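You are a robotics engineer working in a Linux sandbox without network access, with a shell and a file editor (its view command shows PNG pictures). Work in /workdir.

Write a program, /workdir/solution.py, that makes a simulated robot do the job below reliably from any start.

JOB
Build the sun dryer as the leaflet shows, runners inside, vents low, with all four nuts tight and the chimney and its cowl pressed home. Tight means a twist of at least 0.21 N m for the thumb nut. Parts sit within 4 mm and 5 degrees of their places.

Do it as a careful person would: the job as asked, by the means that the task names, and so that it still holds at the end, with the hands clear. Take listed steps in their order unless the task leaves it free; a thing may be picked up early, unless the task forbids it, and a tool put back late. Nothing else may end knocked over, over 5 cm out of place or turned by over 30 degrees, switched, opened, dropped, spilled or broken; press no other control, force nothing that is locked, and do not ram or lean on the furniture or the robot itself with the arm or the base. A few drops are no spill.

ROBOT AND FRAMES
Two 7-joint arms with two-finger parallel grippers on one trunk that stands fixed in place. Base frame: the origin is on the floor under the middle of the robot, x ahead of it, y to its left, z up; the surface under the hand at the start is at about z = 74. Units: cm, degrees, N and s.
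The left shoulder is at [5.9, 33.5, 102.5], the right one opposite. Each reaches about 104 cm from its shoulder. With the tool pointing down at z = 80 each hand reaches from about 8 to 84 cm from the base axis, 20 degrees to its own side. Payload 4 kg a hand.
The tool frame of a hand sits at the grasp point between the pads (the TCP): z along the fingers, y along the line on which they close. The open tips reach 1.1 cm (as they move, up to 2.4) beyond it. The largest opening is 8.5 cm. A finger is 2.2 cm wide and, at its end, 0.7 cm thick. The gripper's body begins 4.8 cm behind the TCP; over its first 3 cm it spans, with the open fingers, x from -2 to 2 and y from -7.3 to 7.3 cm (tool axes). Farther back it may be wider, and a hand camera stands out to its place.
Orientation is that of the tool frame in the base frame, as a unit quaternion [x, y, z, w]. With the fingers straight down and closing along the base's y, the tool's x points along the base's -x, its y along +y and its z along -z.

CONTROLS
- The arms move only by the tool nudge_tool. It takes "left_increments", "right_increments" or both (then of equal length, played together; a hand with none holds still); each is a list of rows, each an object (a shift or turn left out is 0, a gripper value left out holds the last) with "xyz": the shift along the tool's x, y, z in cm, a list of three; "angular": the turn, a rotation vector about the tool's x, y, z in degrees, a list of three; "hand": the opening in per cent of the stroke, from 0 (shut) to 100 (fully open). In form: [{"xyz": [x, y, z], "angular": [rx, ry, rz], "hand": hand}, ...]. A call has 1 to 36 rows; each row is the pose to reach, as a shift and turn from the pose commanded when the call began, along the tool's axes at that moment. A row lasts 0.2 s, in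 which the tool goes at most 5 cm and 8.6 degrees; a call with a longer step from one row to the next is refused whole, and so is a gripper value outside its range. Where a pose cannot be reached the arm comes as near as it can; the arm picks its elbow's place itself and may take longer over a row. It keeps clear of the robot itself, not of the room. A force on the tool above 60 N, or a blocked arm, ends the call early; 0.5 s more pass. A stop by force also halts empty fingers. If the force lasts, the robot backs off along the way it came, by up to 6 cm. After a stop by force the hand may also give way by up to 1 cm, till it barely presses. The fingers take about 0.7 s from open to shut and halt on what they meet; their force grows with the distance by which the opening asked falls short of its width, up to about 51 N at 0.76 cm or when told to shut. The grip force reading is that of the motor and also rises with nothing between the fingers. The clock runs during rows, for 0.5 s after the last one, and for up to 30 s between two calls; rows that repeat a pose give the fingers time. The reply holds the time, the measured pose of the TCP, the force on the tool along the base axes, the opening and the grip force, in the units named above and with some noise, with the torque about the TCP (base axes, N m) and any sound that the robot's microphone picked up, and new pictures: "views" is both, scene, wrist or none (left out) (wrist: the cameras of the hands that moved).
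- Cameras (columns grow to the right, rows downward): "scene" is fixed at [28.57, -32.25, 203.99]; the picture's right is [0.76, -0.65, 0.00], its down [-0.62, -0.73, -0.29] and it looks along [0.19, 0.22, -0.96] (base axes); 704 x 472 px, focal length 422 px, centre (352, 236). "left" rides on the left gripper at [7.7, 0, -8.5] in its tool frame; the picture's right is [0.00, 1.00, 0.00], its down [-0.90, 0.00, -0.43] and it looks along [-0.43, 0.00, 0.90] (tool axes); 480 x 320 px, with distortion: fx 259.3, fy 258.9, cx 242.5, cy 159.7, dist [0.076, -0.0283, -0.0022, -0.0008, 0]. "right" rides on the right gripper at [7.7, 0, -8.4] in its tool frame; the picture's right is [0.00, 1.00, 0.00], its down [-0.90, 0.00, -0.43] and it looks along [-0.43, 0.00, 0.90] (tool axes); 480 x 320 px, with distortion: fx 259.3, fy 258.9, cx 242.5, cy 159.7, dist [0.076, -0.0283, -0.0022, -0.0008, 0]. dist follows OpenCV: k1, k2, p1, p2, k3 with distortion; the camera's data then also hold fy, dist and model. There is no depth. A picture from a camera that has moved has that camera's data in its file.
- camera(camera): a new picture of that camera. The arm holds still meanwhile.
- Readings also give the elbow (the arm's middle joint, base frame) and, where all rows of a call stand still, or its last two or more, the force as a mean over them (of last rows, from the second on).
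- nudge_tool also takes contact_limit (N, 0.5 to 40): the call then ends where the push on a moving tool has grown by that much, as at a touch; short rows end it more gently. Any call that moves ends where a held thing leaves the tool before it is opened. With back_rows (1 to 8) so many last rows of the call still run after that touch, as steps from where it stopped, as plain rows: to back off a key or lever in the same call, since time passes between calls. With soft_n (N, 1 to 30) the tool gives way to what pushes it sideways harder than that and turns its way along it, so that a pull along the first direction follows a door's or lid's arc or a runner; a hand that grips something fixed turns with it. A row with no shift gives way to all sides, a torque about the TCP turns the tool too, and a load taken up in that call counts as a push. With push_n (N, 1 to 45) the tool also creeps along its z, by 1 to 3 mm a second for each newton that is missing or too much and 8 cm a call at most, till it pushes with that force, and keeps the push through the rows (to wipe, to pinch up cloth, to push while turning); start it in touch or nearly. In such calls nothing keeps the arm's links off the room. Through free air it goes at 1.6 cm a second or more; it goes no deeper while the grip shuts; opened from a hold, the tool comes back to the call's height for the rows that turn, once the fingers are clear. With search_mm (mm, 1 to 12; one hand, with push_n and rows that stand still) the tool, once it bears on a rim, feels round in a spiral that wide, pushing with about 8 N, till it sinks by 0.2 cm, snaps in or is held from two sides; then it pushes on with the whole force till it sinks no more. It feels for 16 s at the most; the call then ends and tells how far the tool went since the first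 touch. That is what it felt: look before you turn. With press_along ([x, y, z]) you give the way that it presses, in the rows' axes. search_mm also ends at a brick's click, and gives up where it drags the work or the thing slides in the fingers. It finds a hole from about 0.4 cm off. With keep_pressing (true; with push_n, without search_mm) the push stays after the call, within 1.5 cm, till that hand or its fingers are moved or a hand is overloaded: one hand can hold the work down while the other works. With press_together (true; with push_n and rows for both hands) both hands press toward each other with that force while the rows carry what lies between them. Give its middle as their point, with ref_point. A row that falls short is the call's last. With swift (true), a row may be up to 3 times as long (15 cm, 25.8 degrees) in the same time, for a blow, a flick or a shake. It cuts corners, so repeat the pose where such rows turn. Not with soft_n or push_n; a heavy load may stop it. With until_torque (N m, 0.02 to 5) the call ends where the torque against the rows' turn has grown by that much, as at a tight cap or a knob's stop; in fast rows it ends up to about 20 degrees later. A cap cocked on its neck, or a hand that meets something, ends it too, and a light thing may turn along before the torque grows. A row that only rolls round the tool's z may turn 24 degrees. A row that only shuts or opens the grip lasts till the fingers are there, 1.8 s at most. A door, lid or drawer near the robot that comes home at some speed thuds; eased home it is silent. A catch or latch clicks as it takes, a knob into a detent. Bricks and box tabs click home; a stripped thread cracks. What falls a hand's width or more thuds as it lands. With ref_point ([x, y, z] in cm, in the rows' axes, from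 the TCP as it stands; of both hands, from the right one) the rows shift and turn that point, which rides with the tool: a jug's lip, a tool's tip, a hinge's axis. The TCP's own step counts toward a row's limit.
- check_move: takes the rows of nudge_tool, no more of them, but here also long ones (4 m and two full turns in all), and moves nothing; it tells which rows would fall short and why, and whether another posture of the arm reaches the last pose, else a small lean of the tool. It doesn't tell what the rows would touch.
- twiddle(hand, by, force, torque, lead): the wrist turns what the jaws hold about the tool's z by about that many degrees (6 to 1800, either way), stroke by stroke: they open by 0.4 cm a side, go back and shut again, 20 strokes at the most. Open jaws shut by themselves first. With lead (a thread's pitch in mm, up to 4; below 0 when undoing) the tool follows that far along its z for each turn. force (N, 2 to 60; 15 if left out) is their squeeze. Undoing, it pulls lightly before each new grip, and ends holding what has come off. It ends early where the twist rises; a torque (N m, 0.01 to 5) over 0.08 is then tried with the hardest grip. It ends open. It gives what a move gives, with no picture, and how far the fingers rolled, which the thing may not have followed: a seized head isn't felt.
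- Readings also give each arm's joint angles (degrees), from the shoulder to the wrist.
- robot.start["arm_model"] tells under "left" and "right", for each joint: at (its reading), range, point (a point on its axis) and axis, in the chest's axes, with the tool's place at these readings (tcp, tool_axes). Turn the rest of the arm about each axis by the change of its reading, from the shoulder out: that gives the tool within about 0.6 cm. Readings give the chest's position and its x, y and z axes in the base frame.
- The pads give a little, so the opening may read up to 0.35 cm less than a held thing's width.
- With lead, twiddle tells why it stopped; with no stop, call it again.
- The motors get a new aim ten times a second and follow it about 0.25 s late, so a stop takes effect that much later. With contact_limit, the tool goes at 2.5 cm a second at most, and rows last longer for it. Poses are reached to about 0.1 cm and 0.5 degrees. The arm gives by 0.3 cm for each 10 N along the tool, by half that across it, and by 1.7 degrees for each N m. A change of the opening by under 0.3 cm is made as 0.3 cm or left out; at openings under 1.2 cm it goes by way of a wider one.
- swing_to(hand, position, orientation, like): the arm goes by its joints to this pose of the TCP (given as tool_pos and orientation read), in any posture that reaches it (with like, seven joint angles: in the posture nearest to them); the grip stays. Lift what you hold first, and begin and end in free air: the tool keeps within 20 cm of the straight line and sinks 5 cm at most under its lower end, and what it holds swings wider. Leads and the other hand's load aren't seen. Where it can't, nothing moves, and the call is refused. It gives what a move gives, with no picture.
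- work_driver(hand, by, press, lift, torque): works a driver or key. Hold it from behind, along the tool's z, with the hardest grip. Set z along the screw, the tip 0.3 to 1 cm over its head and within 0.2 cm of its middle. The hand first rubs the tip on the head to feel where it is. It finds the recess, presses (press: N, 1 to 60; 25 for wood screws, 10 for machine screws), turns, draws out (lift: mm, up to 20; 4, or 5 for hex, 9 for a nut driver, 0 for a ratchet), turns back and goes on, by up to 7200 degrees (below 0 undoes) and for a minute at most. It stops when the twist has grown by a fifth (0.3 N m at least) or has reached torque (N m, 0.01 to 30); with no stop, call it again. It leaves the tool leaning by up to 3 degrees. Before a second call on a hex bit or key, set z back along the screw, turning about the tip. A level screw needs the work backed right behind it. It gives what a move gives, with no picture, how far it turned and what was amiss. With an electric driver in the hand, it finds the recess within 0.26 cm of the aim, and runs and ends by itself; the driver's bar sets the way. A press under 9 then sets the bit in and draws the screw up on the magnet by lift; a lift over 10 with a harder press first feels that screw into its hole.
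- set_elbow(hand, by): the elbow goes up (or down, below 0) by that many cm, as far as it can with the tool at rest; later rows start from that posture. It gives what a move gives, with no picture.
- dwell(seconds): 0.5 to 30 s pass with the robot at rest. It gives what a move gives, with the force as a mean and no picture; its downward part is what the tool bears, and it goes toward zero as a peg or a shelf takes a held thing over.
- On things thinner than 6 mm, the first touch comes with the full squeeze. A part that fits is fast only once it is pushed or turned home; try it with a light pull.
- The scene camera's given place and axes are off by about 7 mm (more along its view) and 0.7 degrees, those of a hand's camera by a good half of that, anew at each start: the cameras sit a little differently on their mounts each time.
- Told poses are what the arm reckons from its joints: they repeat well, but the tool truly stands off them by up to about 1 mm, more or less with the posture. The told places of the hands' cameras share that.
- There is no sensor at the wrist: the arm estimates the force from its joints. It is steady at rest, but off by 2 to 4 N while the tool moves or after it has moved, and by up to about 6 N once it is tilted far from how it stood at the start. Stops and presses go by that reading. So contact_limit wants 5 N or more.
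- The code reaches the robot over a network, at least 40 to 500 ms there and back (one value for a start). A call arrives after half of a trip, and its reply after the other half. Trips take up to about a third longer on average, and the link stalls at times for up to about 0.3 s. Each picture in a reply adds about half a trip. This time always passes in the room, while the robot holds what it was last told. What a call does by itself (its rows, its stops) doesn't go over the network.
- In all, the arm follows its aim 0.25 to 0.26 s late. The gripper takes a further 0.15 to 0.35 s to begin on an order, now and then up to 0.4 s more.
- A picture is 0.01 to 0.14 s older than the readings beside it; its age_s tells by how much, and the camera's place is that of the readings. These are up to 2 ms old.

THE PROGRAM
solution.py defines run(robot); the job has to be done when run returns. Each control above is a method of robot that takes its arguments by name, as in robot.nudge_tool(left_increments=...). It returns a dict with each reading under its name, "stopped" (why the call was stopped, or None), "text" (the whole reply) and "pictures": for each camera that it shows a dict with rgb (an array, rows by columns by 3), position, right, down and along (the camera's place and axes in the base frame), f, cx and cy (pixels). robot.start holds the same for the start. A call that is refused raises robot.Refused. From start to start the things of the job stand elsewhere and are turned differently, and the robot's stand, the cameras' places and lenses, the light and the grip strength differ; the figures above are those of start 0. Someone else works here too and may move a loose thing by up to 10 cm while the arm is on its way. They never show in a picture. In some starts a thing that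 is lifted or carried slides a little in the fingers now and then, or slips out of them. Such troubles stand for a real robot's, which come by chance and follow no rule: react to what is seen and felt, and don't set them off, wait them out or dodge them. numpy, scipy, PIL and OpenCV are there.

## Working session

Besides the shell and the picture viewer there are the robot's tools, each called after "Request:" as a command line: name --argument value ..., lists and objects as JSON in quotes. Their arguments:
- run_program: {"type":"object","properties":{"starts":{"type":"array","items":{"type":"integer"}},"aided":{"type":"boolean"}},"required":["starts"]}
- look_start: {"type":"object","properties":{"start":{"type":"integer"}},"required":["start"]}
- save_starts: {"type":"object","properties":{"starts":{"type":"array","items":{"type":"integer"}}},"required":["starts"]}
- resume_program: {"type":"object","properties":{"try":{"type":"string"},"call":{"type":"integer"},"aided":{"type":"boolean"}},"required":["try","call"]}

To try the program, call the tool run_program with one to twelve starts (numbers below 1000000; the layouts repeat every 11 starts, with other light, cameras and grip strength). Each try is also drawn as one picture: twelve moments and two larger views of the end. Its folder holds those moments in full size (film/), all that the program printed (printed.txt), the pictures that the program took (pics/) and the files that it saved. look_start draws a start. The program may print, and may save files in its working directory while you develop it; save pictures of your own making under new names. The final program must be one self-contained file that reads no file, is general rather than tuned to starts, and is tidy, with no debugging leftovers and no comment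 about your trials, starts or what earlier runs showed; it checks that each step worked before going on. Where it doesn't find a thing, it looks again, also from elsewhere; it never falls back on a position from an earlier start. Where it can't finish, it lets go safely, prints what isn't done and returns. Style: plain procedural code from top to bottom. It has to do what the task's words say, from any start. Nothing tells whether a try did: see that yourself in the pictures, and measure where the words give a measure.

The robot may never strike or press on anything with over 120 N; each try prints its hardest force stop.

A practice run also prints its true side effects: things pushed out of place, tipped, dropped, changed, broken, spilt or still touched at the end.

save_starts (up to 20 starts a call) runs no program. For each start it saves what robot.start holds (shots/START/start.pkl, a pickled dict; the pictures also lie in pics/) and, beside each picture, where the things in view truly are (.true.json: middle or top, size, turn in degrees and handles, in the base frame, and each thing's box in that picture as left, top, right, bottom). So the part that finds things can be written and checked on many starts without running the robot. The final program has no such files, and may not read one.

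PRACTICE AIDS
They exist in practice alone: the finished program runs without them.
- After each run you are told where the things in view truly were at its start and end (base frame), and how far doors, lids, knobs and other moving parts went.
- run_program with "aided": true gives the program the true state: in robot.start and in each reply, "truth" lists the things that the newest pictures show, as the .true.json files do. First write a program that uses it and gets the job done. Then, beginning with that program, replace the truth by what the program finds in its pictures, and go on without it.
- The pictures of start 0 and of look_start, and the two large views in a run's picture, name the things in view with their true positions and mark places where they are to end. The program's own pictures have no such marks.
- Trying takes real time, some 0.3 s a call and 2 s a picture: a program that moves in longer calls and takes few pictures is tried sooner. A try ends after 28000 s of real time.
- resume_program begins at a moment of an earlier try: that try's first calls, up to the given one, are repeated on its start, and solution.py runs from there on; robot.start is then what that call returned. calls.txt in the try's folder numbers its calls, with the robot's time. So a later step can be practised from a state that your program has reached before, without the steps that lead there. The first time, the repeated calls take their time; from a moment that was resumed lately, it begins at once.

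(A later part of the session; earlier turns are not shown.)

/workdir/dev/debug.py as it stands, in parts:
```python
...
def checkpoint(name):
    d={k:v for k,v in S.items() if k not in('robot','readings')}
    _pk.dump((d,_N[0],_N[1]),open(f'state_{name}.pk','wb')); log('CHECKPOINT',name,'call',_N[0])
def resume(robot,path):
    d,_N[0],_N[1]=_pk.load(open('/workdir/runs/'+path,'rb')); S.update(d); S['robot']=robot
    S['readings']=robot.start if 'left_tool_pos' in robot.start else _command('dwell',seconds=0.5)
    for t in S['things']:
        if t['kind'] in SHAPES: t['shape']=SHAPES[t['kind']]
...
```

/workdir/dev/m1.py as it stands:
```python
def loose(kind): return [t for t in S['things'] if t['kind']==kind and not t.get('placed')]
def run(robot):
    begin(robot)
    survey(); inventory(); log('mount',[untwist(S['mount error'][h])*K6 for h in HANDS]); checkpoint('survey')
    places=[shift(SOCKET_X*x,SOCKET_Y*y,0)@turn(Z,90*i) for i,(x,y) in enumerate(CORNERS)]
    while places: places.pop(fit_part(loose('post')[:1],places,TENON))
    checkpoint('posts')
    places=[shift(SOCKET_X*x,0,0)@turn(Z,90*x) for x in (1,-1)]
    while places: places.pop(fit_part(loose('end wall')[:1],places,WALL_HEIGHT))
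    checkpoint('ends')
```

```bash
cd /workdir
sed -n '/photo right s014/,$p' runs/008_start1/log.txt | sed 's/ rt=[0-9]*//; s/ T=\[[^]]*\]//' | cut -c1-260
```

```text
#30 photo right s014
#31 t=69.9 find/look_at/travel r nudge n=15  p=[69.94, -14.58, 96.15] F=[-0.1, 0.7, -1.4] w=8.51 q=[18, 49, 15, 48, -18, 79, -126] 
#32 photo right s015
#33 t=74.3 find/look_at/travel l nudge n=12  p=[67.12, 2.94, 104.25] F=[0.9, 0.6, -0.5] w=8.51 q=[29, 52, 24, 26, -25, 96, -140] 
#34 photo left s016
base [51.4  -8.62 76.39] yaw -88.9 tip 0.0 seen 0.98 placed
lid [38.67 35.11 73.94] yaw -85.9 tip 0.2 seen 0.98 
heat plate [65.39 30.36 73.94] yaw -177.2 tip 0.1 seen 0.89 
screen [ 63.85 -53.65  74.  ] yaw -70.3 tip 0.2 seen 0.99 
screen [ 38.47 -50.18  73.94] yaw 94.0 tip 0.1 seen 0.92 
leaflet [85.54 33.78 74.  ] yaw -1.1 tip 0.0 seen 0.84 
post [ 51.87 -29.02  76.6 ] yaw -89.7 tip 0.2 seen 0.88 
post [ 57.06 -29.03  76.58] yaw -89.5 tip 0.2 seen 0.93 
post [ 62.24 -29.03  76.61] yaw -89.7 tip 0.3 seen 0.94 
post [ 67.44 -29.06  76.61] yaw -89.2 tip 0.2 seen 0.93 
post rack [ 59.65 -29.04  74.  ] yaw 89.9 tip 0.0 seen 0.00 
end wall [68.72 -8.43 74.83] yaw 90.0 tip 2.8 seen 0.95 
end wall [72.12 -8.4  74.87] yaw 90.1 tip 2.9 seen 0.94 
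vented wall [75.57 -8.42 75.03] yaw 90.0 tip 1.3 seen 0.97 
vented wall [79.02 -8.53 75.24] yaw 89.5 tip 2.8 seen 0.84 
wall rack [73.75 -8.42 74.  ] yaw 90.0 tip 0.0 seen 0.00 
nut [76.34 16.79 73.99] yaw -17.2 tip 0.3 seen 0.94 
nut [69.13  7.78 74.  ] yaw -11.2 tip 0.1 seen 0.95 
nut [45.6  14.26 73.97] yaw -17.3 tip 0.8 seen 0.91 
nut [24.95 13.31 74.07] yaw -4.0 tip 0.1 seen 0.75 
chimney [ 32.67 -23.78  75.9 ] yaw 27.2 tip 92.2 seen 0.88 
cowl [34.13 12.23 73.93] yaw -0.0 tip 0.3 seen 0.98 
thermometer [ 31.84 -10.46  73.69] yaw -0.1 tip 1.2 seen 0.59 
nut stand [57.1  14.34 73.96] yaw -176.7 tip 0.1 seen 0.85 
block [31.51  0.04 74.  ] yaw 0.1 tip 0.0 seen 0.75 
mount [array([ 0.28, -0.17, -0.44, -0.11,  0.4 ,  0.11]), array([ 0.12,  0.08, -0.53, -0.  ,  0.14,  0.06])]
CHECKPOINT survey call 34
#35 t=90.5 fit_part/look_before_grasp/travel r nudge n=16  p=[51.83, -28.99, 93.7] F=[0.2, -1.0, -0.6] w=8.51 q=[-4, 27, -12, 93, 6, 61, -10] 
#36 photo right s017
pre-grasp post 0.8993288590604027 [ 0.04 -0.02 -0.   -0.51 -0.1  -0.19]
#37 t=92.8 fit_part/take r nudge n=3  p=[51.93, -29.08, 90.24] F=[-0.6, 2.5, -1.0] w=3.91 q=[-3, 30, -12, 96, 7, 55, -11] 
#38 t=95.2 fit_part/take r nudge n=8 {'contact_limit': 9} p=[51.92, -29.05, 86.71] F=[-0.1, 0.8, 0.5] w=3.91 q=[-2, 33, -11, 98, 8, 50, -12] 
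#39 t=96.8 fit_part/take/set_opening r nudge n=1  p=[51.91, -29.03, 86.71] F=[-0.2, 0.9, 0.6] w=2.39 q=[-2, 33, -11, 98, 8, 50, -12] 
#40 t=98.4 fit_part/take r nudge n=4  p=[51.9, -29.04, 90.74] F=[-0.6, 0.4, -1.8] w=2.39 q=[-2, 29, -11, 95, 7, 56, -11] 
#41 t=101.8 fit_part/travel/park l nudge n=13  p=[42.07, 42.09, 105.98] F=[2.4, -0.4, 1.7] w=8.51 q=[14, 9, 33, 95, -5, 77, -119] 
#42 t=104.5 fit_part/travel r nudge n=9  p=[42.13, 4.43, 89.48] F=[0.7, -0.4, 0.1] w=2.39 q=[38, 37, -12, 84, 9, 60, -52] 
#43 photo right s018
#44 t=108.1 measure_in_hand/look_at/travel l nudge n=12  p=[51.2, 20.5, 100.61] F=[-0.2, 0.3, 0.3] w=8.51 q=[6, 31, 8, 77, -25, 86, -54] 
#45 photo left s019
in hand 0.9505494505494505 [ 0.02  0.    0.16 -0.02  0.54  0.  ] base 0.9844961240310077 [ 0.09  0.05 -0.03  0.01 -0.01  0.02]
#46 t=109.8 fit_part/lower r nudge n=2  p=[42.07, 4.31, 88.81] F=[-0.4, 0.3, 0.0] w=2.39 q=[38, 38, -13, 84, 9, 59, -52] 
#47 t=111.8 fit_part/lower r nudge n=6 {'contact_limit': 7} p=[41.92, 4.36, 87.67] F=[0.6, 0.8, -0.5] w=2.39 q=[38, 38, -12, 85, 9, 58, -52] 
#48 t=113.2 fit_part/lower r nudge n=3 {'contact_limit': 9} p=[42.02, 4.33, 86.68] F=[-0.6, 3.1, 1.9] w=2.39 q=[38, 39, -12, 86, 9, 57, -52] 
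lowered 0.03575762572137364 [-0.02 -0.03  0.04 -0.33  0.01 -0.  ]
#49 t=114.6 fit_part/let_go/set_opening r nudge n=1  p=[41.99, 4.23, 86.47] F=[-1.4, 0.2, -0.8] w=3.88 q=[38, 40, -12, 86, 9, 56, -52] 
#50 t=116.2 fit_part/let_go r nudge n=4  p=[41.98, 4.29, 91.53] F=[0.5, 0.6, -1.1] w=3.88 q=[38, 36, -13, 82, 8, 64, -51] 
#51 photo right s020
placed 0.9357142857142857 [-0.11 -0.08  0.03 -0.26  0.01  0.2 ]
#52 t=119.3 fit_part/look_before_grasp/travel r nudge n=9  p=[57.06, -29.07, 93.8] F=[0.1, 1.9, 1.5] w=8.51 q=[-3, 33, -12, 82, 7, 65, -9] 
#53 photo right s021
pre-grasp post 0.9395973154362416 [-0.01 -0.04 -0.01 -0.36 -0.08 -0.38]
#54 t=121.7 fit_part/take r nudge n=3  p=[57.12, -29.03, 90.27] F=[-1.2, 1.0, -1.9] w=3.91 q=[-2, 36, -11, 85, 8, 60, -11] 
#55 t=124.3 fit_part/take r nudge n=9 {'contact_limit': 9} p=[57.07, -29.03, 86.63] F=[0.3, -0.4, -1.0] w=3.91 q=[-2, 38, -11, 87, 8, 56, -10] 
#56 t=125.9 fit_part/take/set_opening r nudge n=1  p=[57.07, -29.02, 86.63] F=[0.2, -0.5, -0.9] w=2.39 q=[-2, 38, -11, 87, 8, 56, -10] 
#57 t=127.7 fit_part/take r nudge n=5  p=[57.06, -29.04, 90.67] F=[-0.7, 0.6, -0.4] w=2.39 q=[-2, 36, -11, 84, 7, 61, -10] 
#58 t=131.1 fit_part/travel r nudge n=13  p=[42.51, -22.16, 89.29] F=[-1.0, 0.6, -0.7] w=2.39 q=[-11, 26, -38, 111, 21, 50, 54] 
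#59 photo right s022
#60 t=133.7 measure_in_hand/look_at/travel l nudge n=6  p=[54.04, -2.23, 95.06] F=[-0.8, 1.4, 0.2] w=8.51 q=[17, 48, 0, 63, -39, 82, -66] 
#61 photo left s023
in hand 0.9530516431924883 [ 0.1   0.01 -0.01 -0.17 -0.08  0.01] base 0.98 [-0.08 -0.04  0.   -0.    0.01  0.06]
#62 t=135.6 fit_part/lower r nudge n=2  p=[42.48, -22.09, 88.59] F=[-1.7, -0.5, -0.9] w=2.39 q=[-11, 27, -37, 111, 22, 49, 54] 
#63 t=137.6 fit_part/lower r nudge n=6 {'contact_limit': 7} p=[42.46, -22.09, 87.42] F=[0.9, -0.1, -2.6] w=2.39 q=[-10, 28, -36, 112, 22, 47, 53] 
#64 t=138.9 fit_part/lower r nudge n=3 {'contact_limit': 9} p=[42.46, -22.05, 86.44] F=[-1.8, 1.3, 0.2] w=2.39 q=[-9, 29, -35, 113, 24, 45, 51] 
lowered 0.029274172097643714 [-0.02  0.01  0.03 -0.28 -0.02 -0.08]
#65 t=140.3 fit_part/let_go/set_opening r nudge n=1  p=[42.54, -22.1, 86.33] F=[-0.6, 0.4, -0.7] w=3.88 q=[-9, 29, -35, 114, 24, 45, 51] 
#66 t=141.9 fit_part/let_go r nudge n=4  p=[42.5, -22.1, 91.34] F=[0.3, 0.6, -0.5] w=3.88 q=[-12, 24, -39, 110, 19, 53, 55] 
#67 photo right s024
placed 0.9084967320261438 [-0.02  0.03  0.05 -0.1  -0.08 -0.02]
#68 t=146.0 fit_part/look_before_grasp/travel r nudge n=13  p=[62.28, -29.16, 93.62] F=[0.3, -0.3, -0.9] w=8.51 q=[-2, 40, -11, 69, 7, 72, -9] 
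#69 photo right s025
pre-grasp post 0.937984496124031 [ 0.06 -0.03 -0.   -0.61 -0.32 -0.13]
#70 t=148.4 fit_part/take r nudge n=3  p=[62.3, -29.08, 90.24] F=[-0.4, 0.3, -0.8] w=3.91 q=[-2, 42, -11, 72, 8, 67, -9] 
#71 t=150.8 fit_part/take r nudge n=8 {'contact_limit': 9} p=[62.3, -28.99, 86.68] F=[-1.0, 1.0, 0.1] w=3.91 q=[-2, 45, -12, 75, 10, 62, -11] 
#72 t=152.4 fit_part/take/set_opening r nudge n=1  p=[62.27, -29.09, 86.66] F=[0.6, -1.0, -0.1] w=2.39 q=[-3, 45, -12, 75, 10, 62, -10] 
#73 t=154.0 fit_part/take r nudge n=4  p=[62.31, -29.08, 90.66] F=[-0.1, 1.0, -2.6] w=2.39 q=[-3, 42, -12, 72, 9, 68, -10] 
#74 t=157.6 fit_part/travel/park l nudge n=12  p=[41.77, 41.95, 106.14] F=[-0.3, -1.0, 1.2] w=8.51 q=[2, 8, 19, 95, -3, 77, -63] 
#75 t=160.9 fit_part/travel r nudge n=12  p=[60.42, 4.79, 89.33] F=[-0.1, -0.4, -0.5] w=2.39 q=[38, 57, 10, 42, -8, 81, -120] 
#76 photo right s026
#77 t=164.6 measure_in_hand/look_at/travel l nudge n=8  p=[48.76, 24.62, 94.99] F=[-0.8, 0.9, 0.8] w=8.51 q=[-5, 18, 12, 120, -60, 50, -59] 
#78 photo left s027
in hand 0.8817204301075269 [ 0.04 -0.    0.04  0.04  0.36 -0.02] base 0.9801980198019802 [ 0.08 -0.04  0.02 -0.01  0.01  0.13]
#79 t=166.3 fit_part/lower r nudge n=2  p=[60.19, 4.78, 88.69] F=[-0.5, 0.9, 0.2] w=2.39 q=[38, 56, 10, 46, -8, 78, -120] 
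#80 t=168.3 fit_part/lower r nudge n=6 {'contact_limit': 7} p=[60.27, 4.74, 87.57] F=[-1.0, 1.7, -0.6] w=2.39 q=[38, 57, 10, 45, -8, 78, -120] 
#81 t=169.7 fit_part/lower r nudge n=3 {'contact_limit': 9} p=[60.32, 4.78, 86.45] F=[-0.7, 1.0, 0.2] w=2.39 q=[38, 58, 10, 46, -8, 77, -120] 
lowered -0.05172582926381608 [-0.02  0.   -0.05  0.2  -0.18 -0.1 ]
#82 t=171.1 fit_part/let_go/set_opening r nudge n=1  p=[60.3, 4.7, 86.34] F=[1.3, 0.8, -0.3] w=3.88 q=[38, 58, 10, 46, -8, 76, -120] 
#83 t=172.7 fit_part/let_go r nudge n=4  p=[60.35, 4.71, 91.32] F=[-0.8, 1.1, -0.7] w=3.88 q=[38, 56, 10, 41, -8, 84, -120] 
#84 photo right s028
placed 0.9050632911392406 [-0.04 -0.01 -0.03 -0.1  -0.06 -0.2 ]
#85 t=175.8 fit_part/look_before_grasp/travel r nudge n=9  p=[67.41, -29.15, 93.59] F=[-0.5, 1.1, -1.1] w=8.51 q=[7, 47, 8, 55, -6, 78, -89] 
#86 photo right s029
pre-grasp post 0.968944099378882 [ 0.02 -0.08 -0.   -0.33  0.17 -0.5 ]
#87 t=177.6 fit_part/take r nudge n=3  p=[67.43, -29.09, 90.32] F=[0.5, -0.2, 0.1] w=3.91 q=[7, 48, 8, 59, -7, 73, -89] 
#88 t=180.2 fit_part/take r nudge n=9 {'contact_limit': 9} p=[67.38, -29.11, 86.63] F=[0.5, -0.6, 0.3] w=3.91 q=[7, 51, 8, 61, -7, 69, -89] 
#89 t=181.8 fit_part/take/set_opening r nudge n=1  p=[67.39, -29.11, 86.66] F=[0.0, -0.2, 0.5] w=2.39 q=[7, 51, 8, 61, -7, 69, -89] 
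#90 t=183.4 fit_part/take r nudge n=4  p=[67.45, -29.19, 90.68] F=[-1.1, 1.0, -1.3] w=2.39 q=[7, 49, 9, 58, -7, 75, -90] 
#91 t=188.7 fit_part/travel r nudge n=22  p=[61.63, -22.75, 89.3] F=[-0.8, 0.2, -1.9] w=2.39 q=[-5, 46, -30, 72, 22, 68, 44] 
#92 t=190.0 fit_part/travel r nudge n=3  p=[60.92, -21.72, 89.29] F=[0.3, 1.2, -0.6] w=2.39 q=[-6, 46, -34, 73, 26, 68, 62] 
#93 photo right s030
#94 t=192.7 measure_in_hand/look_at/travel l nudge n=7  p=[49.27, -1.76, 95.12] F=[2.0, 0.8, 0.9] w=8.51 q=[29, 22, 2, 113, -65, 23, -91] 
#95 photo left s031
in hand 0.958139534883721 [-0.01 -0.    0.13  0.13  0.08 -0.  ] base 0.9673202614379085 [-0.07  0.04 -0.01 -0.    0.01 -0.01]
#96 t=194.4 fit_part/lower r nudge n=2  p=[60.83, -21.68, 88.7] F=[0.8, 0.2, -0.2] w=2.39 q=[-6, 46, -34, 75, 27, 67, 61] 
#97 t=196.4 fit_part/lower r nudge n=6 {'contact_limit': 7} p=[60.92, -21.68, 87.59] F=[-1.8, -0.7, -0.5] w=2.39 q=[-6, 47, -34, 75, 27, 66, 61] 
#98 t=197.8 fit_part/lower r nudge n=3 {'contact_limit': 9} p=[60.94, -21.66, 86.47] F=[-3.6, 0.2, 1.3] w=2.39 q=[-6, 48, -34, 75, 27, 64, 61] 
lowered -0.05554704853764747 [ 0.02  0.04 -0.06  0.34 -0.16  0.14]
#99 t=199.2 fit_part/let_go/set_opening r nudge n=1  p=[60.99, -21.62, 86.39] F=[-0.3, -0.8, -0.2] w=3.88 q=[-6, 48, -34, 76, 27, 64, 61] 
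#100 t=200.8 fit_part/let_go r nudge n=4  p=[61.01, -21.66, 91.44] F=[-1.1, -0.4, -1.1] w=3.88 q=[-6, 45, -35, 72, 25, 70, 62] 
#101 photo right s032
placed 0.8986486486486487 [ 0.04  0.04  0.02 -0.14  0.01  0.02]
CHECKPOINT posts call 101
#102 t=203.7 fit_part/look_before_grasp/travel r nudge n=4  p=[68.19, -8.52, 92.36] F=[0.5, -0.2, -1.4] w=8.51 q=[13, 57, -30, 42, 27, 83, 58] 
#103 photo right s033
pre-grasp end wall 0.9444444444444444 [ 0.06 -0.77 -0.02 -3.84  0.14 -0.1 ]
#104 t=206.8 fit_part/take r nudge n=3  p=[68.26, -8.26, 88.78] F=[-0.3, -0.3, -1.0] w=2.13 q=[12, 56, -31, 52, 30, 72, 53] 
#105 t=209.2 fit_part/take r nudge n=8 {'contact_limit': 9} p=[68.27, -8.36, 85.22] F=[-0.6, 0.2, -0.3] w=2.13 q=[11, 58, -30, 56, 31, 67, 52] 
#106 t=210.6 fit_part/take/set_opening r nudge n=1  p=[68.18, -8.33, 85.24] F=[-2.1, 0.0, 0.2] w=0.61 q=[11, 58, -30, 55, 30, 67, 52] 
#107 t=212.4 fit_part/take r nudge n=5  p=[67.81, -8.35, 89.28] F=[1.3, 0.4, -2.3] w=0.61 q=[11, 55, -31, 54, 30, 71, 53] 
#108 t=215.5 fit_part/travel/park l nudge n=11  p=[42.07, 42.02, 105.99] F=[0.8, -0.8, -0.3] w=8.51 q=[4, 8, 21, 95, -4, 76, -82] 
#109 t=220.2 fit_part/travel r nudge n=19  p=[51.04, 4.44, 99.05] F=[-0.3, -1.1, -0.1] w=0.61 q=[21, 48, -48, 56, 33, 88, 123] 
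#110 photo right s034
#111 t=223.4 measure_in_hand/look_at/travel l nudge n=9  p=[62.57, 24.41, 99.5] F=[-0.7, -0.9, 0.3] w=8.51 q=[-7, 57, 1, 36, -33, 110, -58] 
#112 photo left s035
in hand 0.9605263157894737 [ 0.12 -0.    0.1  -0.05  0.01 -0.01] base 0.803030303030303 [-0.05 -0.08 -0.03 -0.    0.01 -0.1 ]
#113 t=225.1 fit_part/lower r nudge n=2  p=[51.25, 4.55, 98.47] F=[1.1, 0.3, -0.7] w=0.61 q=[21, 48, -47, 56, 33, 87, 123] 
#114 t=227.3 fit_part/lower r nudge n=7 {'contact_limit': 7} p=[51.19, 4.66, 97.19] F=[0.1, -0.1, -1.7] w=0.61 q=[21, 49, -47, 58, 34, 85, 122] 
#115 t=232.3 fit_part/lower r nudge n=21 {'contact_limit': 9} p=[51.11, 4.66, 86.85] F=[-1.1, 0.0, 1.6] w=0.61 q=[19, 55, -46, 68, 38, 72, 118] 
lowered -0.041439952780706335 [ 0.07 -0.04 -0.04  0.09 -0.05  0.04]
#116 t=233.7 fit_part/let_go/set_opening r nudge n=1  p=[51.11, 4.64, 86.76] F=[-1.5, 0.3, 0.5] w=2.07 q=[19, 55, -46, 68, 38, 72, 118] 
#117 t=235.3 fit_part/let_go r nudge n=4  p=[51.12, 4.66, 91.79] F=[0.2, 0.4, -0.7] w=2.07 q=[20, 52, -47, 64, 36, 78, 120] 
#118 photo right s036
placed 0.7261904761904762 [ 0.09  0.01 -0.03  0.22 -0.06 -0.05]
#119 t=239.5 fit_part/look_before_grasp/travel r nudge n=14  p=[71.53, -8.63, 92.73] F=[0.6, -0.8, 0.1] w=8.47 q=[15, 63, -27, 26, 25, 90, 63] 
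#120 photo right s037
pre-grasp end wall 0.4666666666666667 [-0.01  0.11  0.01 -0.27 -0.03 -0.24]
#121 t=241.9 fit_part/take r nudge n=3  p=[71.38, -8.35, 89.57] F=[-1.2, -0.4, -1.6] w=2.13 q=[14, 63, -27, 33, 25, 84, 61] 
#122 t=244.5 fit_part/take r nudge n=9 {'contact_limit': 9} p=[71.41, -8.56, 85.95] F=[-0.2, 1.4, 0.3] w=2.13 q=[14, 65, -27, 36, 25, 80, 60] 
#123 t=246.1 fit_part/take/set_opening r nudge n=1  p=[71.49, -8.53, 86.03] F=[1.2, 0.5, 1.0] w=0.61 q=[14, 64, -27, 37, 26, 79, 60] 
#124 t=247.7 fit_part/take r nudge n=4  p=[71.14, -8.45, 89.96] F=[0.2, 1.2, -2.2] w=0.61 q=[14, 63, -27, 32, 25, 85, 61] 
#125 t=252.1 fit_part/travel r nudge n=18  p=[51.56, -21.86, 99.64] F=[0.0, 0.7, -1.0] w=0.61 q=[1, 25, -18, 85, 8, 71, -20] 
#126 photo right s038
#127 t=256.1 measure_in_hand/look_at/travel l nudge n=10  p=[42.37, -5.51, 105.15] F=[0.6, 0.5, 0.8] w=8.51 q=[56, 15, 19, 94, -18, 50, -150] 
#128 photo left s039
in hand 0.832579185520362 [-0.08  0.    0.18 -0.13 -0.32 -0.02] base 0.9735099337748344 [ 0.15  0.12  0.    0.01 -0.03 -0.12]
#129 t=257.9 fit_part/lower r nudge n=2  p=[51.69, -21.94, 99.09] F=[0.6, -1.3, -1.2] w=0.61 q=[1, 26, -18, 85, 8, 70, -20] 
#130 t=259.8 fit_part/lower r nudge n=6 {'contact_limit': 7} p=[51.75, -21.89, 98.03] F=[-1.3, -0.6, -1.4] w=0.61 q=[2, 26, -18, 87, 8, 68, -20] 
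#131 t=264.8 fit_part/lower r nudge n=21 {'contact_limit': 9} p=[51.67, -21.9, 87.66] F=[-2.3, -1.1, 3.0] w=0.61 q=[3, 33, -16, 96, 11, 52, -22] 
lowered 0.028207863870818528 [-0.02  0.03  0.03 -0.02 -0.08  0.06]
#132 t=266.6 fit_part/let_go/set_opening r nudge n=1  p=[51.63, -21.9, 87.65] F=[-1.3, -0.6, -0.6] w=2.07 q=[3, 33, -16, 97, 11, 51, -22] 
#133 t=268.4 fit_part/let_go r nudge n=4  p=[51.7, -21.97, 92.49] F=[-1.2, 0.2, -1.3] w=2.07 q=[2, 30, -17, 92, 9, 60, -21] 
#134 photo right s040
placed 0.6987951807228916 [0.02 0.09 0.04 0.16 0.04 0.06]
CHECKPOINT ends call 134
```

View /workdir/runs/008_start1/film.png

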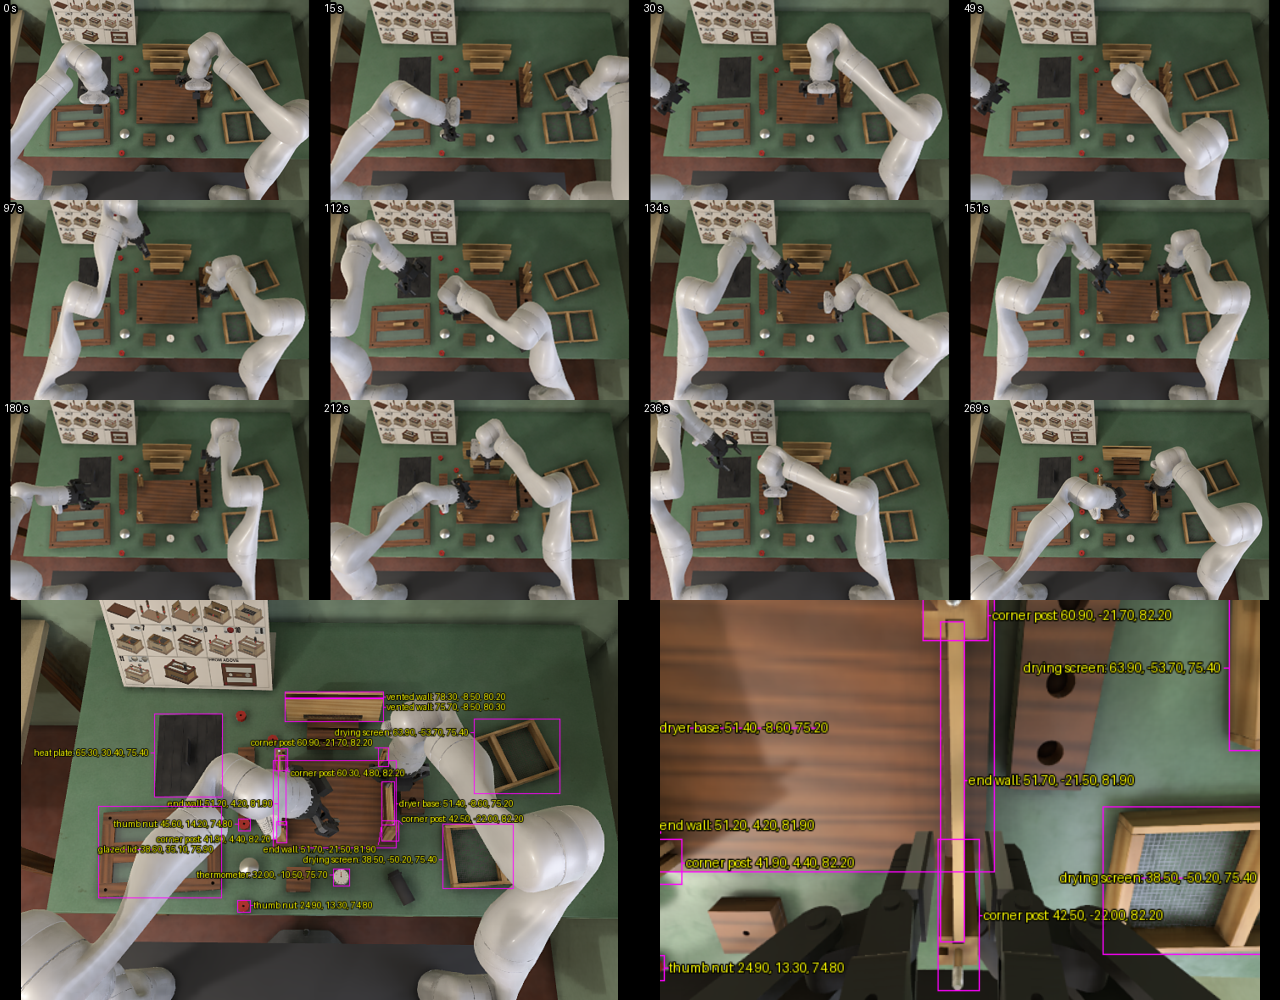

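```bash
cd /workdir; ls; wc -l dev/src/*.py dev/*.py
```

```text
dev
pics
runs
shots
solution.py
start0
view
   24 dev/src/00_head.py
   65 dev/src/10_poses.py
  113 dev/src/20_shapes.py
  103 dev/src/30_models.py
  184 dev/src/40_vision.py
  156 dev/src/45_search.py
  305 dev/src/50_arm.py
  136 dev/src/60_survey.py
  172 dev/src/70_handling.py
   22 dev/cal1.py
   39 dev/debug.py
  124 dev/lib0.py
   10 dev/m1.py
   12 dev/m_survey.py
   59 dev/meas.py
   13 dev/mont.py
   14 dev/t.py
   99 dev/tools.py
 1650 total
```

```bash
cd /workdir; cat dev/src/00_head.py dev/src/10_poses.py dev/src/20_shapes.py dev/src/30_models.py
```

```text
"""Builds the sun dryer with two arms.

Every part is found in the hand cameras' pictures and measured by fitting the edges of its model; it is measured
once more in the hand before it is put in, and checked in its place afterwards.
Poses are 4 x 4 matrices; units are cm, degrees and N.
"""
import functools
import itertools

import cv2
import numpy as np
from scipy import ndimage
from scipy.spatial.transform import Rotation

HANDS = ("left", "right")
OTHER = {"left": "right", "right": "left"}
X, Y, Z = np.eye(3)
S = {}  # the robot, its last readings and what is known of the table


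class Trouble(Exception):
    """A step did not go as planned; the caller looks again and retries."""


# ---------------------------------------------------------------- poses

def shift(*v):
    T = np.eye(4)
    T[:3, 3] = v[0] if len(v) == 1 else v
    return T


def turn(axis, degrees=1.0):
    T = np.eye(4)
    T[:3, :3] = Rotation.from_rotvec(np.asarray(axis, float) * degrees, degrees=True).as_matrix()
    return T


def frame(origin, z, x):
    """The pose at origin with this z axis and its x axis as near to x as can be."""
    z = unit(z)
    x = unit(x - np.dot(x, z) * z)
    T = shift(origin)
    T[:3, :3] = np.stack([x, np.cross(z, x), z], 1)
    return T


def inv(T):
    return np.linalg.inv(T)


def unit(v):
    return v / np.maximum(np.linalg.norm(v, axis=-1, keepdims=True), 1e-9)


def apply(T, points):
    return np.asarray(points, float) @ T[:3, :3].T + T[:3, 3]


def rotvec(T):
    return Rotation.from_matrix(T[:3, :3]).as_rotvec(degrees=True)


def heading(T):
    return np.degrees(np.arctan2(T[1, 0], T[0, 0]))


def angle(a, b):
    return np.degrees(np.arccos(np.clip(np.dot(unit(a), unit(b)), -1, 1)))


def apart(A, B):
    """Distance and angle between two poses."""
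    return np.linalg.norm(A[:3, 3] - B[:3, 3]), np.linalg.norm(rotvec(inv(A) @ B))


def raised(T, dz):
    return shift(0, 0, dz) @ T


def twist(v):
    """The pose for a shift v[:3] and a turn v[3:] in radians."""
    return shift(v[:3]) @ turn(np.degrees(v[3:]))


def untwist(T):
    return np.r_[T[:3, 3], np.radians(rotvec(T))]


# ---------------------------------------------------------------- shapes
# A shape has edges and solids. An edge sample is a row: point, tangent, the normals of its two faces, and a radius
# if it lies on the outline of a cylinder (the point is then on the axis). A solid is a row: middle, half sizes,
# whether it is round, and its colour.

PLAIN, DARK, LIGHT, BLACK, RED, WHITE = range(6)


def edge(a, b, n1, n2, step=0.5):
    a, b = np.array(a, float), np.array(b, float)
    length = np.linalg.norm(b - a)
    count = max(2, int(length / step))
    return [np.r_[a + (b - a) * (i + 1) / (count + 1), (b - a) / length, n1, n2, 0] for i in range(count)]


def prism(outline, z0, z1, step=0.5):
    """Edges of an upright prism; the outline runs anticlockwise."""
    points = np.c_[np.array(outline, float), np.zeros(len(outline))]
    normals = unit(np.cross(np.roll(points, -1, 0) - points, Z))
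    rows = []
    for i, (a, b) in enumerate(zip(points, np.roll(points, -1, 0))):
        rows += edge(a + z1 * Z, b + z1 * Z, Z, normals[i], step) + edge(a + z0 * Z, b + z0 * Z, -Z, normals[i], step)
        if np.cross(normals[i - 1], normals[i])[2] > 0:
            rows += edge(a + z0 * Z, a + z1 * Z, normals[i - 1], normals[i], step)
    return rows


def rectangle(x0, x1, y0, y1):
    return [(x0, y0), (x1, y0), (x1, y1), (x0, y1)]


def polygon(radius, count, x=0.0, y=0.0):
    turns = (np.arange(count) + 0.5) * 2 * np.pi / count
    return np.c_[x + radius * np.cos(turns), y + radius * np.sin(turns)]


def opening(outline, z, step=0.5, up=Z):
    """The rim of a hole in a flat face."""
    points = np.c_[np.array(outline, float), np.full(len(outline), z)]
    return [row for a, b in zip(points, np.roll(points, -1, 0)) for row in edge(a, b, up, 0 * Z, step)]


def ring(radius, z, face, x=0.0, y=0.0, hole=False, count=24):
    rows = []
    for out in np.c_[polygon(1, count), np.zeros(count)]:
        rows.append(np.r_[np.array([x, y, z]) + radius * out, np.cross(Z, out), face, 0 * Z if hole else out, 0])
    return rows


def solid(x0, x1, y0, y1, z0, z1, colour=PLAIN, is_round=0):
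    return [(x0 + x1) / 2, (y0 + y1) / 2, (z0 + z1) / 2, (x1 - x0) / 2, (y1 - y0) / 2, (z1 - z0) / 2, is_round, colour]


def box(x0, x1, y0, y1, z0, z1, colour=PLAIN, step=0.5):
    return prism(rectangle(x0, x1, y0, y1), z0, z1, step), [solid(x0, x1, y0, y1, z0, z1, colour)]


def cylinder(radius, z0, z1, colour=PLAIN, step=0.25, count=24):
    rows = ring(radius, z1, Z, count=count) + ring(radius, z0, -Z, count=count)
    for side in (-1, 1):
        rows += [np.r_[row[:12], side * radius] for row in edge(z0 * Z, z1 * Z, 0 * Z, 0 * Z, step)]
    return rows, [solid(-radius, radius, -radius, radius, z0, z1, colour, 1)]


def corners(row):
    outline = polygon(row[3], 12) if row[6] else np.array(rectangle(-row[3], row[3], -row[4], row[4]))
    return row[:3] + np.array([(x, y, z) for z in (-row[5], row[5]) for x, y in outline])


def skeleton(solids, step=1.0):
    """Points along the edges of the solids, for finding collisions."""
    points = []
    for row in solids:
        low, high = np.split(corners(row), 2)
        for a, b in itertools.chain(zip(low, high), zip(low, np.roll(low, 1, 0)), zip(high, np.roll(high, 1, 0))):
            points += list(np.linspace(a, b, 2 + int(np.linalg.norm(b - a) / step)))
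    return np.unique(np.round(points, 3), axis=0).reshape(-1, 3)


def shape(*pieces):
    solids = np.array([row for _, rows in pieces for row in rows], float).reshape(-1, 8)
    points = skeleton(solids)
    return {"edges": np.array([row for rows, _ in pieces for row in rows]).reshape(-1, 13), "solids": solids, "points": points,
            "bounds": np.array([solid(*np.c_[points.min(0), points.max(0)].ravel())])}


def distances(points, solids):
    """How far each point is from the nearest of the solids; below zero inside."""
    local = points[:, None] - solids[None, :, :3]
    over = np.abs(local) - solids[None, :, 3:6]
    radial = np.linalg.norm(local[..., :2], axis=2) - solids[None, :, 3]
    over[..., 0] = np.where(solids[:, 6] > 0, radial, over[..., 0])
    over[..., 1] = np.where(solids[:, 6] > 0, -9, over[..., 1])
    return (np.linalg.norm(np.maximum(over, 0), axis=2) + np.minimum(over.max(2), 0)).min(1, initial=99)


def blocked(points, eye, solids, grow):
    """Which of the points are hidden from the eye by the solids, grown by so much."""
    half = solids[None, :, 3:6] + grow
    start = points[:, None] - solids[None, :, :3]
    way = (eye - points)[:, None] + 1e-9
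    a, b = (-half - start) / way, (half - start) / way
    near, far = np.minimum(a, b).max(2), np.maximum(a, b).min(2)
    if solids[:, 6].any():
        square = (way[..., :2] ** 2).sum(2)
        middle = -(start[..., :2] * way[..., :2]).sum(2) / square
        spread = middle ** 2 - ((start[..., :2] ** 2).sum(2) - half[..., 0] ** 2) / square
        root = np.where(spread > 0, np.sqrt(np.abs(spread)), -1)
        near = np.where(solids[:, 6] > 0, np.maximum(near, middle - root), near)
        far = np.where(solids[:, 6] > 0, np.minimum(far, middle + root), far)
    return ((near < far) & (far > 0) & (near < 1)).any(1)


# ---------------------------------------------------------------- the hand and the kit

FULL_OPENING = 8.5
DOWN = turn(Y, 180)  # fingers straight down, the camera on the side of -x
SOCKET_X, SOCKET_Y = 13.2, 9.2
CORNERS = ((-1, -1), (1, -1), (1, 1), (-1, 1))
BASE_HEIGHT, WALL_HEIGHT, RUNNER_TOP, SCREEN_HEIGHT, LID_THICKNESS, LID_HOLES = 2.4, 11.0, 4.4, 2.8, 1.2, 7.8
TENON, STUD, SPIGOT, CHIMNEY_HEIGHT, PLUG, STEM = 1.7, 2.3, 1.0, 7.5, 1.2, 2.0


def finger_tip(width):
    """How far the finger tips reach beyond the TCP; they swing forward as they close."""
    return 2.4 + 5.7 * (np.sqrt(1 - (width / 11.4 - 0.1) ** 2) - 1)


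def hand_shape(width, with_wrist=True):
    return rounded_hand_shape(round(float(width), 1), with_wrist)


@functools.cache
def rounded_hand_shape(width, with_wrist):
    tip, gap = finger_tip(width), width / 2
    rows = [solid(-2, 2, -4.3, 4.3, -9, -4.8)]
    for y0, y1, half, z0, z1 in ((gap, gap + 0.7, 1.1, tip - 4, tip), (gap + 0.6, gap + 1.3, 0.8, tip - 4, tip - 0.6),
                                 (gap + 0.1, gap + 3.2, 1.4, tip - 5.5, tip - 3.3),
                                 (max(gap - 1, 0.1), gap + 3.4, 1.95, tip - 8, tip - 4.3),
                                 (0, max(gap + 3.2, 6.4), 1.95, -9.5, tip - 6.3)):
        rows += [solid(-half, half, y0, y1, z0, z1), solid(-half, half, -y1, -y0, z0, z1)]
    if with_wrist:
        rows += [solid(-3.9, 3.9, -3.9, 3.9, -15, -8.5, is_round=1), solid(-4.7, 4.7, -4.7, 4.7, -35, -14, is_round=1),
                 solid(3, 10.3, -1.8, 1.8, -12.5, -7.3), solid(3, 8.5, -4.8, 4.8, -18.5, -14)]
    return shape(([], rows))


def base_shape():
    sockets = [(opening(np.array(rectangle(-0.7, 0.7, -0.7, 0.7)) + (SOCKET_X * x, SOCKET_Y * y), 0, 0.25), []) for x, y in CORNERS]
    return shape(box(-15.5, 15.5, -11.5, 11.5, -2.0, 0, DARK, 0.7), *sockets)


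def post_shape():
    """The origin is at the shoulder; the grooves face +x and +y."""
    side, groove, floor = 1.2, 0.34, 0.6
    outline = [(-side, -side), (side, -side), (side, -groove), (floor, -groove), (floor, groove), (side, groove),
               (side, side), (groove, side), (groove, floor), (-groove, floor), (-groove, side), (-side, side)]
    return shape((prism(outline, 0, WALL_HEIGHT, 0.4), [solid(-side, side, -side, side, 0, WALL_HEIGHT, LIGHT)]),
                 ([], [solid(-0.68, 0.68, -0.68, 0.68, -TENON, 0)]),
                 cylinder(0.265, WALL_HEIGHT, WALL_HEIGHT + STUD - 0.1, count=8))


def screen_shape():
    fields = [(opening(rectangle(x0, x1, -7, 7), SCREEN_HEIGHT), []) for x0, x1 in ((-11.5, -0.7), (0.7, 11.5))]
    bars = [solid(*bar, 0, SCREEN_HEIGHT, LIGHT) for bar in ((-12.7, 12.7, -7.8, -7), (-12.7, 12.7, 7, 7.8), (-12.7, -11.5, -7, 7),
                                                            (-0.7, 0.7, -7, 7), (11.5, 12.7, -7, 7))]
    return shape((prism(rectangle(-12.7, 12.7, -7.8, 7.8), 0, SCREEN_HEIGHT), bars + [solid(-11.5, 11.5, -7, 7, 0, 0.2)]), *fields)


def lid_shape():
    top = LID_THICKNESS
    rims = opening(rectangle(-11.8, 11.8, -7.62, -2.6), top) + opening(rectangle(-11.8, 11.8, 2.6, 7.62), top)
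    rims += ring(1.52, top, Z, LID_HOLES, hole=True) + ring(0.28, top, Z, -LID_HOLES, hole=True, count=10)
    for x, y in CORNERS:
        rims += ring(0.4, top, Z, SOCKET_X * x, SOCKET_Y * y, hole=True, count=12)
    bars = [solid(*bar, 0, top, DARK) for bar in ((-15, 15, -10.8, -7.6), (-15, 15, 7.6, 10.8), (-15, -11.8, -7.6, 7.6),
                                                  (11.8, 15, -7.6, 7.6), (-11.8, 6.4, -2.6, 2.6), (9.2, 11.8, -2.6, 2.6))]
    return shape((prism(rectangle(-15, 15, -10.8, 10.8), 0, top) + rims, bars + [solid(-11.8, 11.8, -7.6, 7.6, 0.05, top - 0.2)]),
                 box(-2.78, 2.78, -0.78, 0.78, top, 3.7, LIGHT))


def nut_shape():
    """The origin is under the boss; flats face x and y."""
    rims = ring(0.3, 1.7, Z, hole=True, count=10) + ring(0.3, 0, -Z, hole=True, count=10)
    return shape((prism(polygon(1.46, 8), 0.4, 1.7, 0.28) + rims, [solid(-1.35, 1.35, -1.35, 1.35, 0.4, 1.7, RED, 1)]),
                 cylinder(0.8, 0, 0.4, RED, count=16))


SHAPES = {
    "base": base_shape(),
    "post": post_shape(),
    "end wall": shape(box(-8.5, 8.5, -0.31, 0.31, 0, WALL_HEIGHT, LIGHT), box(-7, 7, 0.3, 1.08, RUNNER_TOP - 1, RUNNER_TOP, DARK)),
    "vented wall": shape(box(-12.5, 12.5, -0.31, 0.31, 0, WALL_HEIGHT, LIGHT)),
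    "heat plate": shape(box(-11.86, 11.86, -8.7, 8.7, 0, 0.2, BLACK), box(-3.48, 3.48, -0.3, 0.3, 0.2, 2.8, BLACK)),
    "screen": screen_shape(),
    "lid": lid_shape(),
    "nut": nut_shape(),
    "chimney": shape(cylinder(1.6, 0.4, CHIMNEY_HEIGHT, BLACK), cylinder(1.88, 0, 0.4, BLACK, 0.12), cylinder(1.5, -SPIGOT, 0, BLACK)),
    "cowl": shape((ring(2.4, 3.1, Z, hole=True, count=40), [solid(-2.4, 2.4, -2.4, 2.4, 2.2, 3.1, PLAIN, 1), solid(-2.4, 2.4, -2.4, 2.4, 3.05, 3.1, WHITE, 1),
                                                           solid(-0.8, 0.8, -0.8, 0.8, 3.1, 3.7, WHITE, 1), solid(-1.2, 1.2, -1.2, 1.2, 0, 2.2, PLAIN, 1)])),
    "thermometer": shape((ring(2.0, 3.25, Z, hole=True, count=40), [solid(-2, 2, -2, 2, STEM, 3.2, PLAIN, 1), solid(-1.9, 1.9, -1.9, 1.9, 3.2, 3.25, WHITE, 1),
                                                                   solid(-0.2, 0.2, -0.2, 0.2, 0, STEM, PLAIN, 1)])),
    "post rack": shape(box(-3, 3, -11, 11, 0, 2.6, DARK)),
    "wall rack": shape(box(-7, 7, -6.8, 6.8, 0, 3.4, DARK)),
    "nut stand": shape(box(-10, 10, -2.2, 2.2, 0, 1.2, DARK), ([], [solid(x - 0.2, x + 0.2, -0.2, 0.2, 1.2, 2.0) for x in (-7.2, -2.4, 2.4, 7.2)])),
    "block": shape(box(-3, 3, -3, 3, 0, 2.0, DARK)),
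    "leaflet": shape((edge((0, -21, 0), (0, 21, 0), -X, 0 * Z, 1) + [row for y in (-21, 21) for row in edge((0, y, 0), (10.2, y, 27.9), -X, 0 * Z, 1)],
                      [solid(0, 1.6, -21, 21, 0, 0.3, WHITE)] + [solid(0.364 * z, 12, -21, 21, z, z + 4) for z in range(0, 28, 4)])),
}
REST_TILTS = {"nut": (0, 180, 90), "chimney": (92, 0), "cowl": (0,), "thermometer": (0, 47)}  # how the small parts come to lie


def make_thing(kind, pose):
    return {"kind": kind, "shape": SHAPES[kind], "pose": pose}
```

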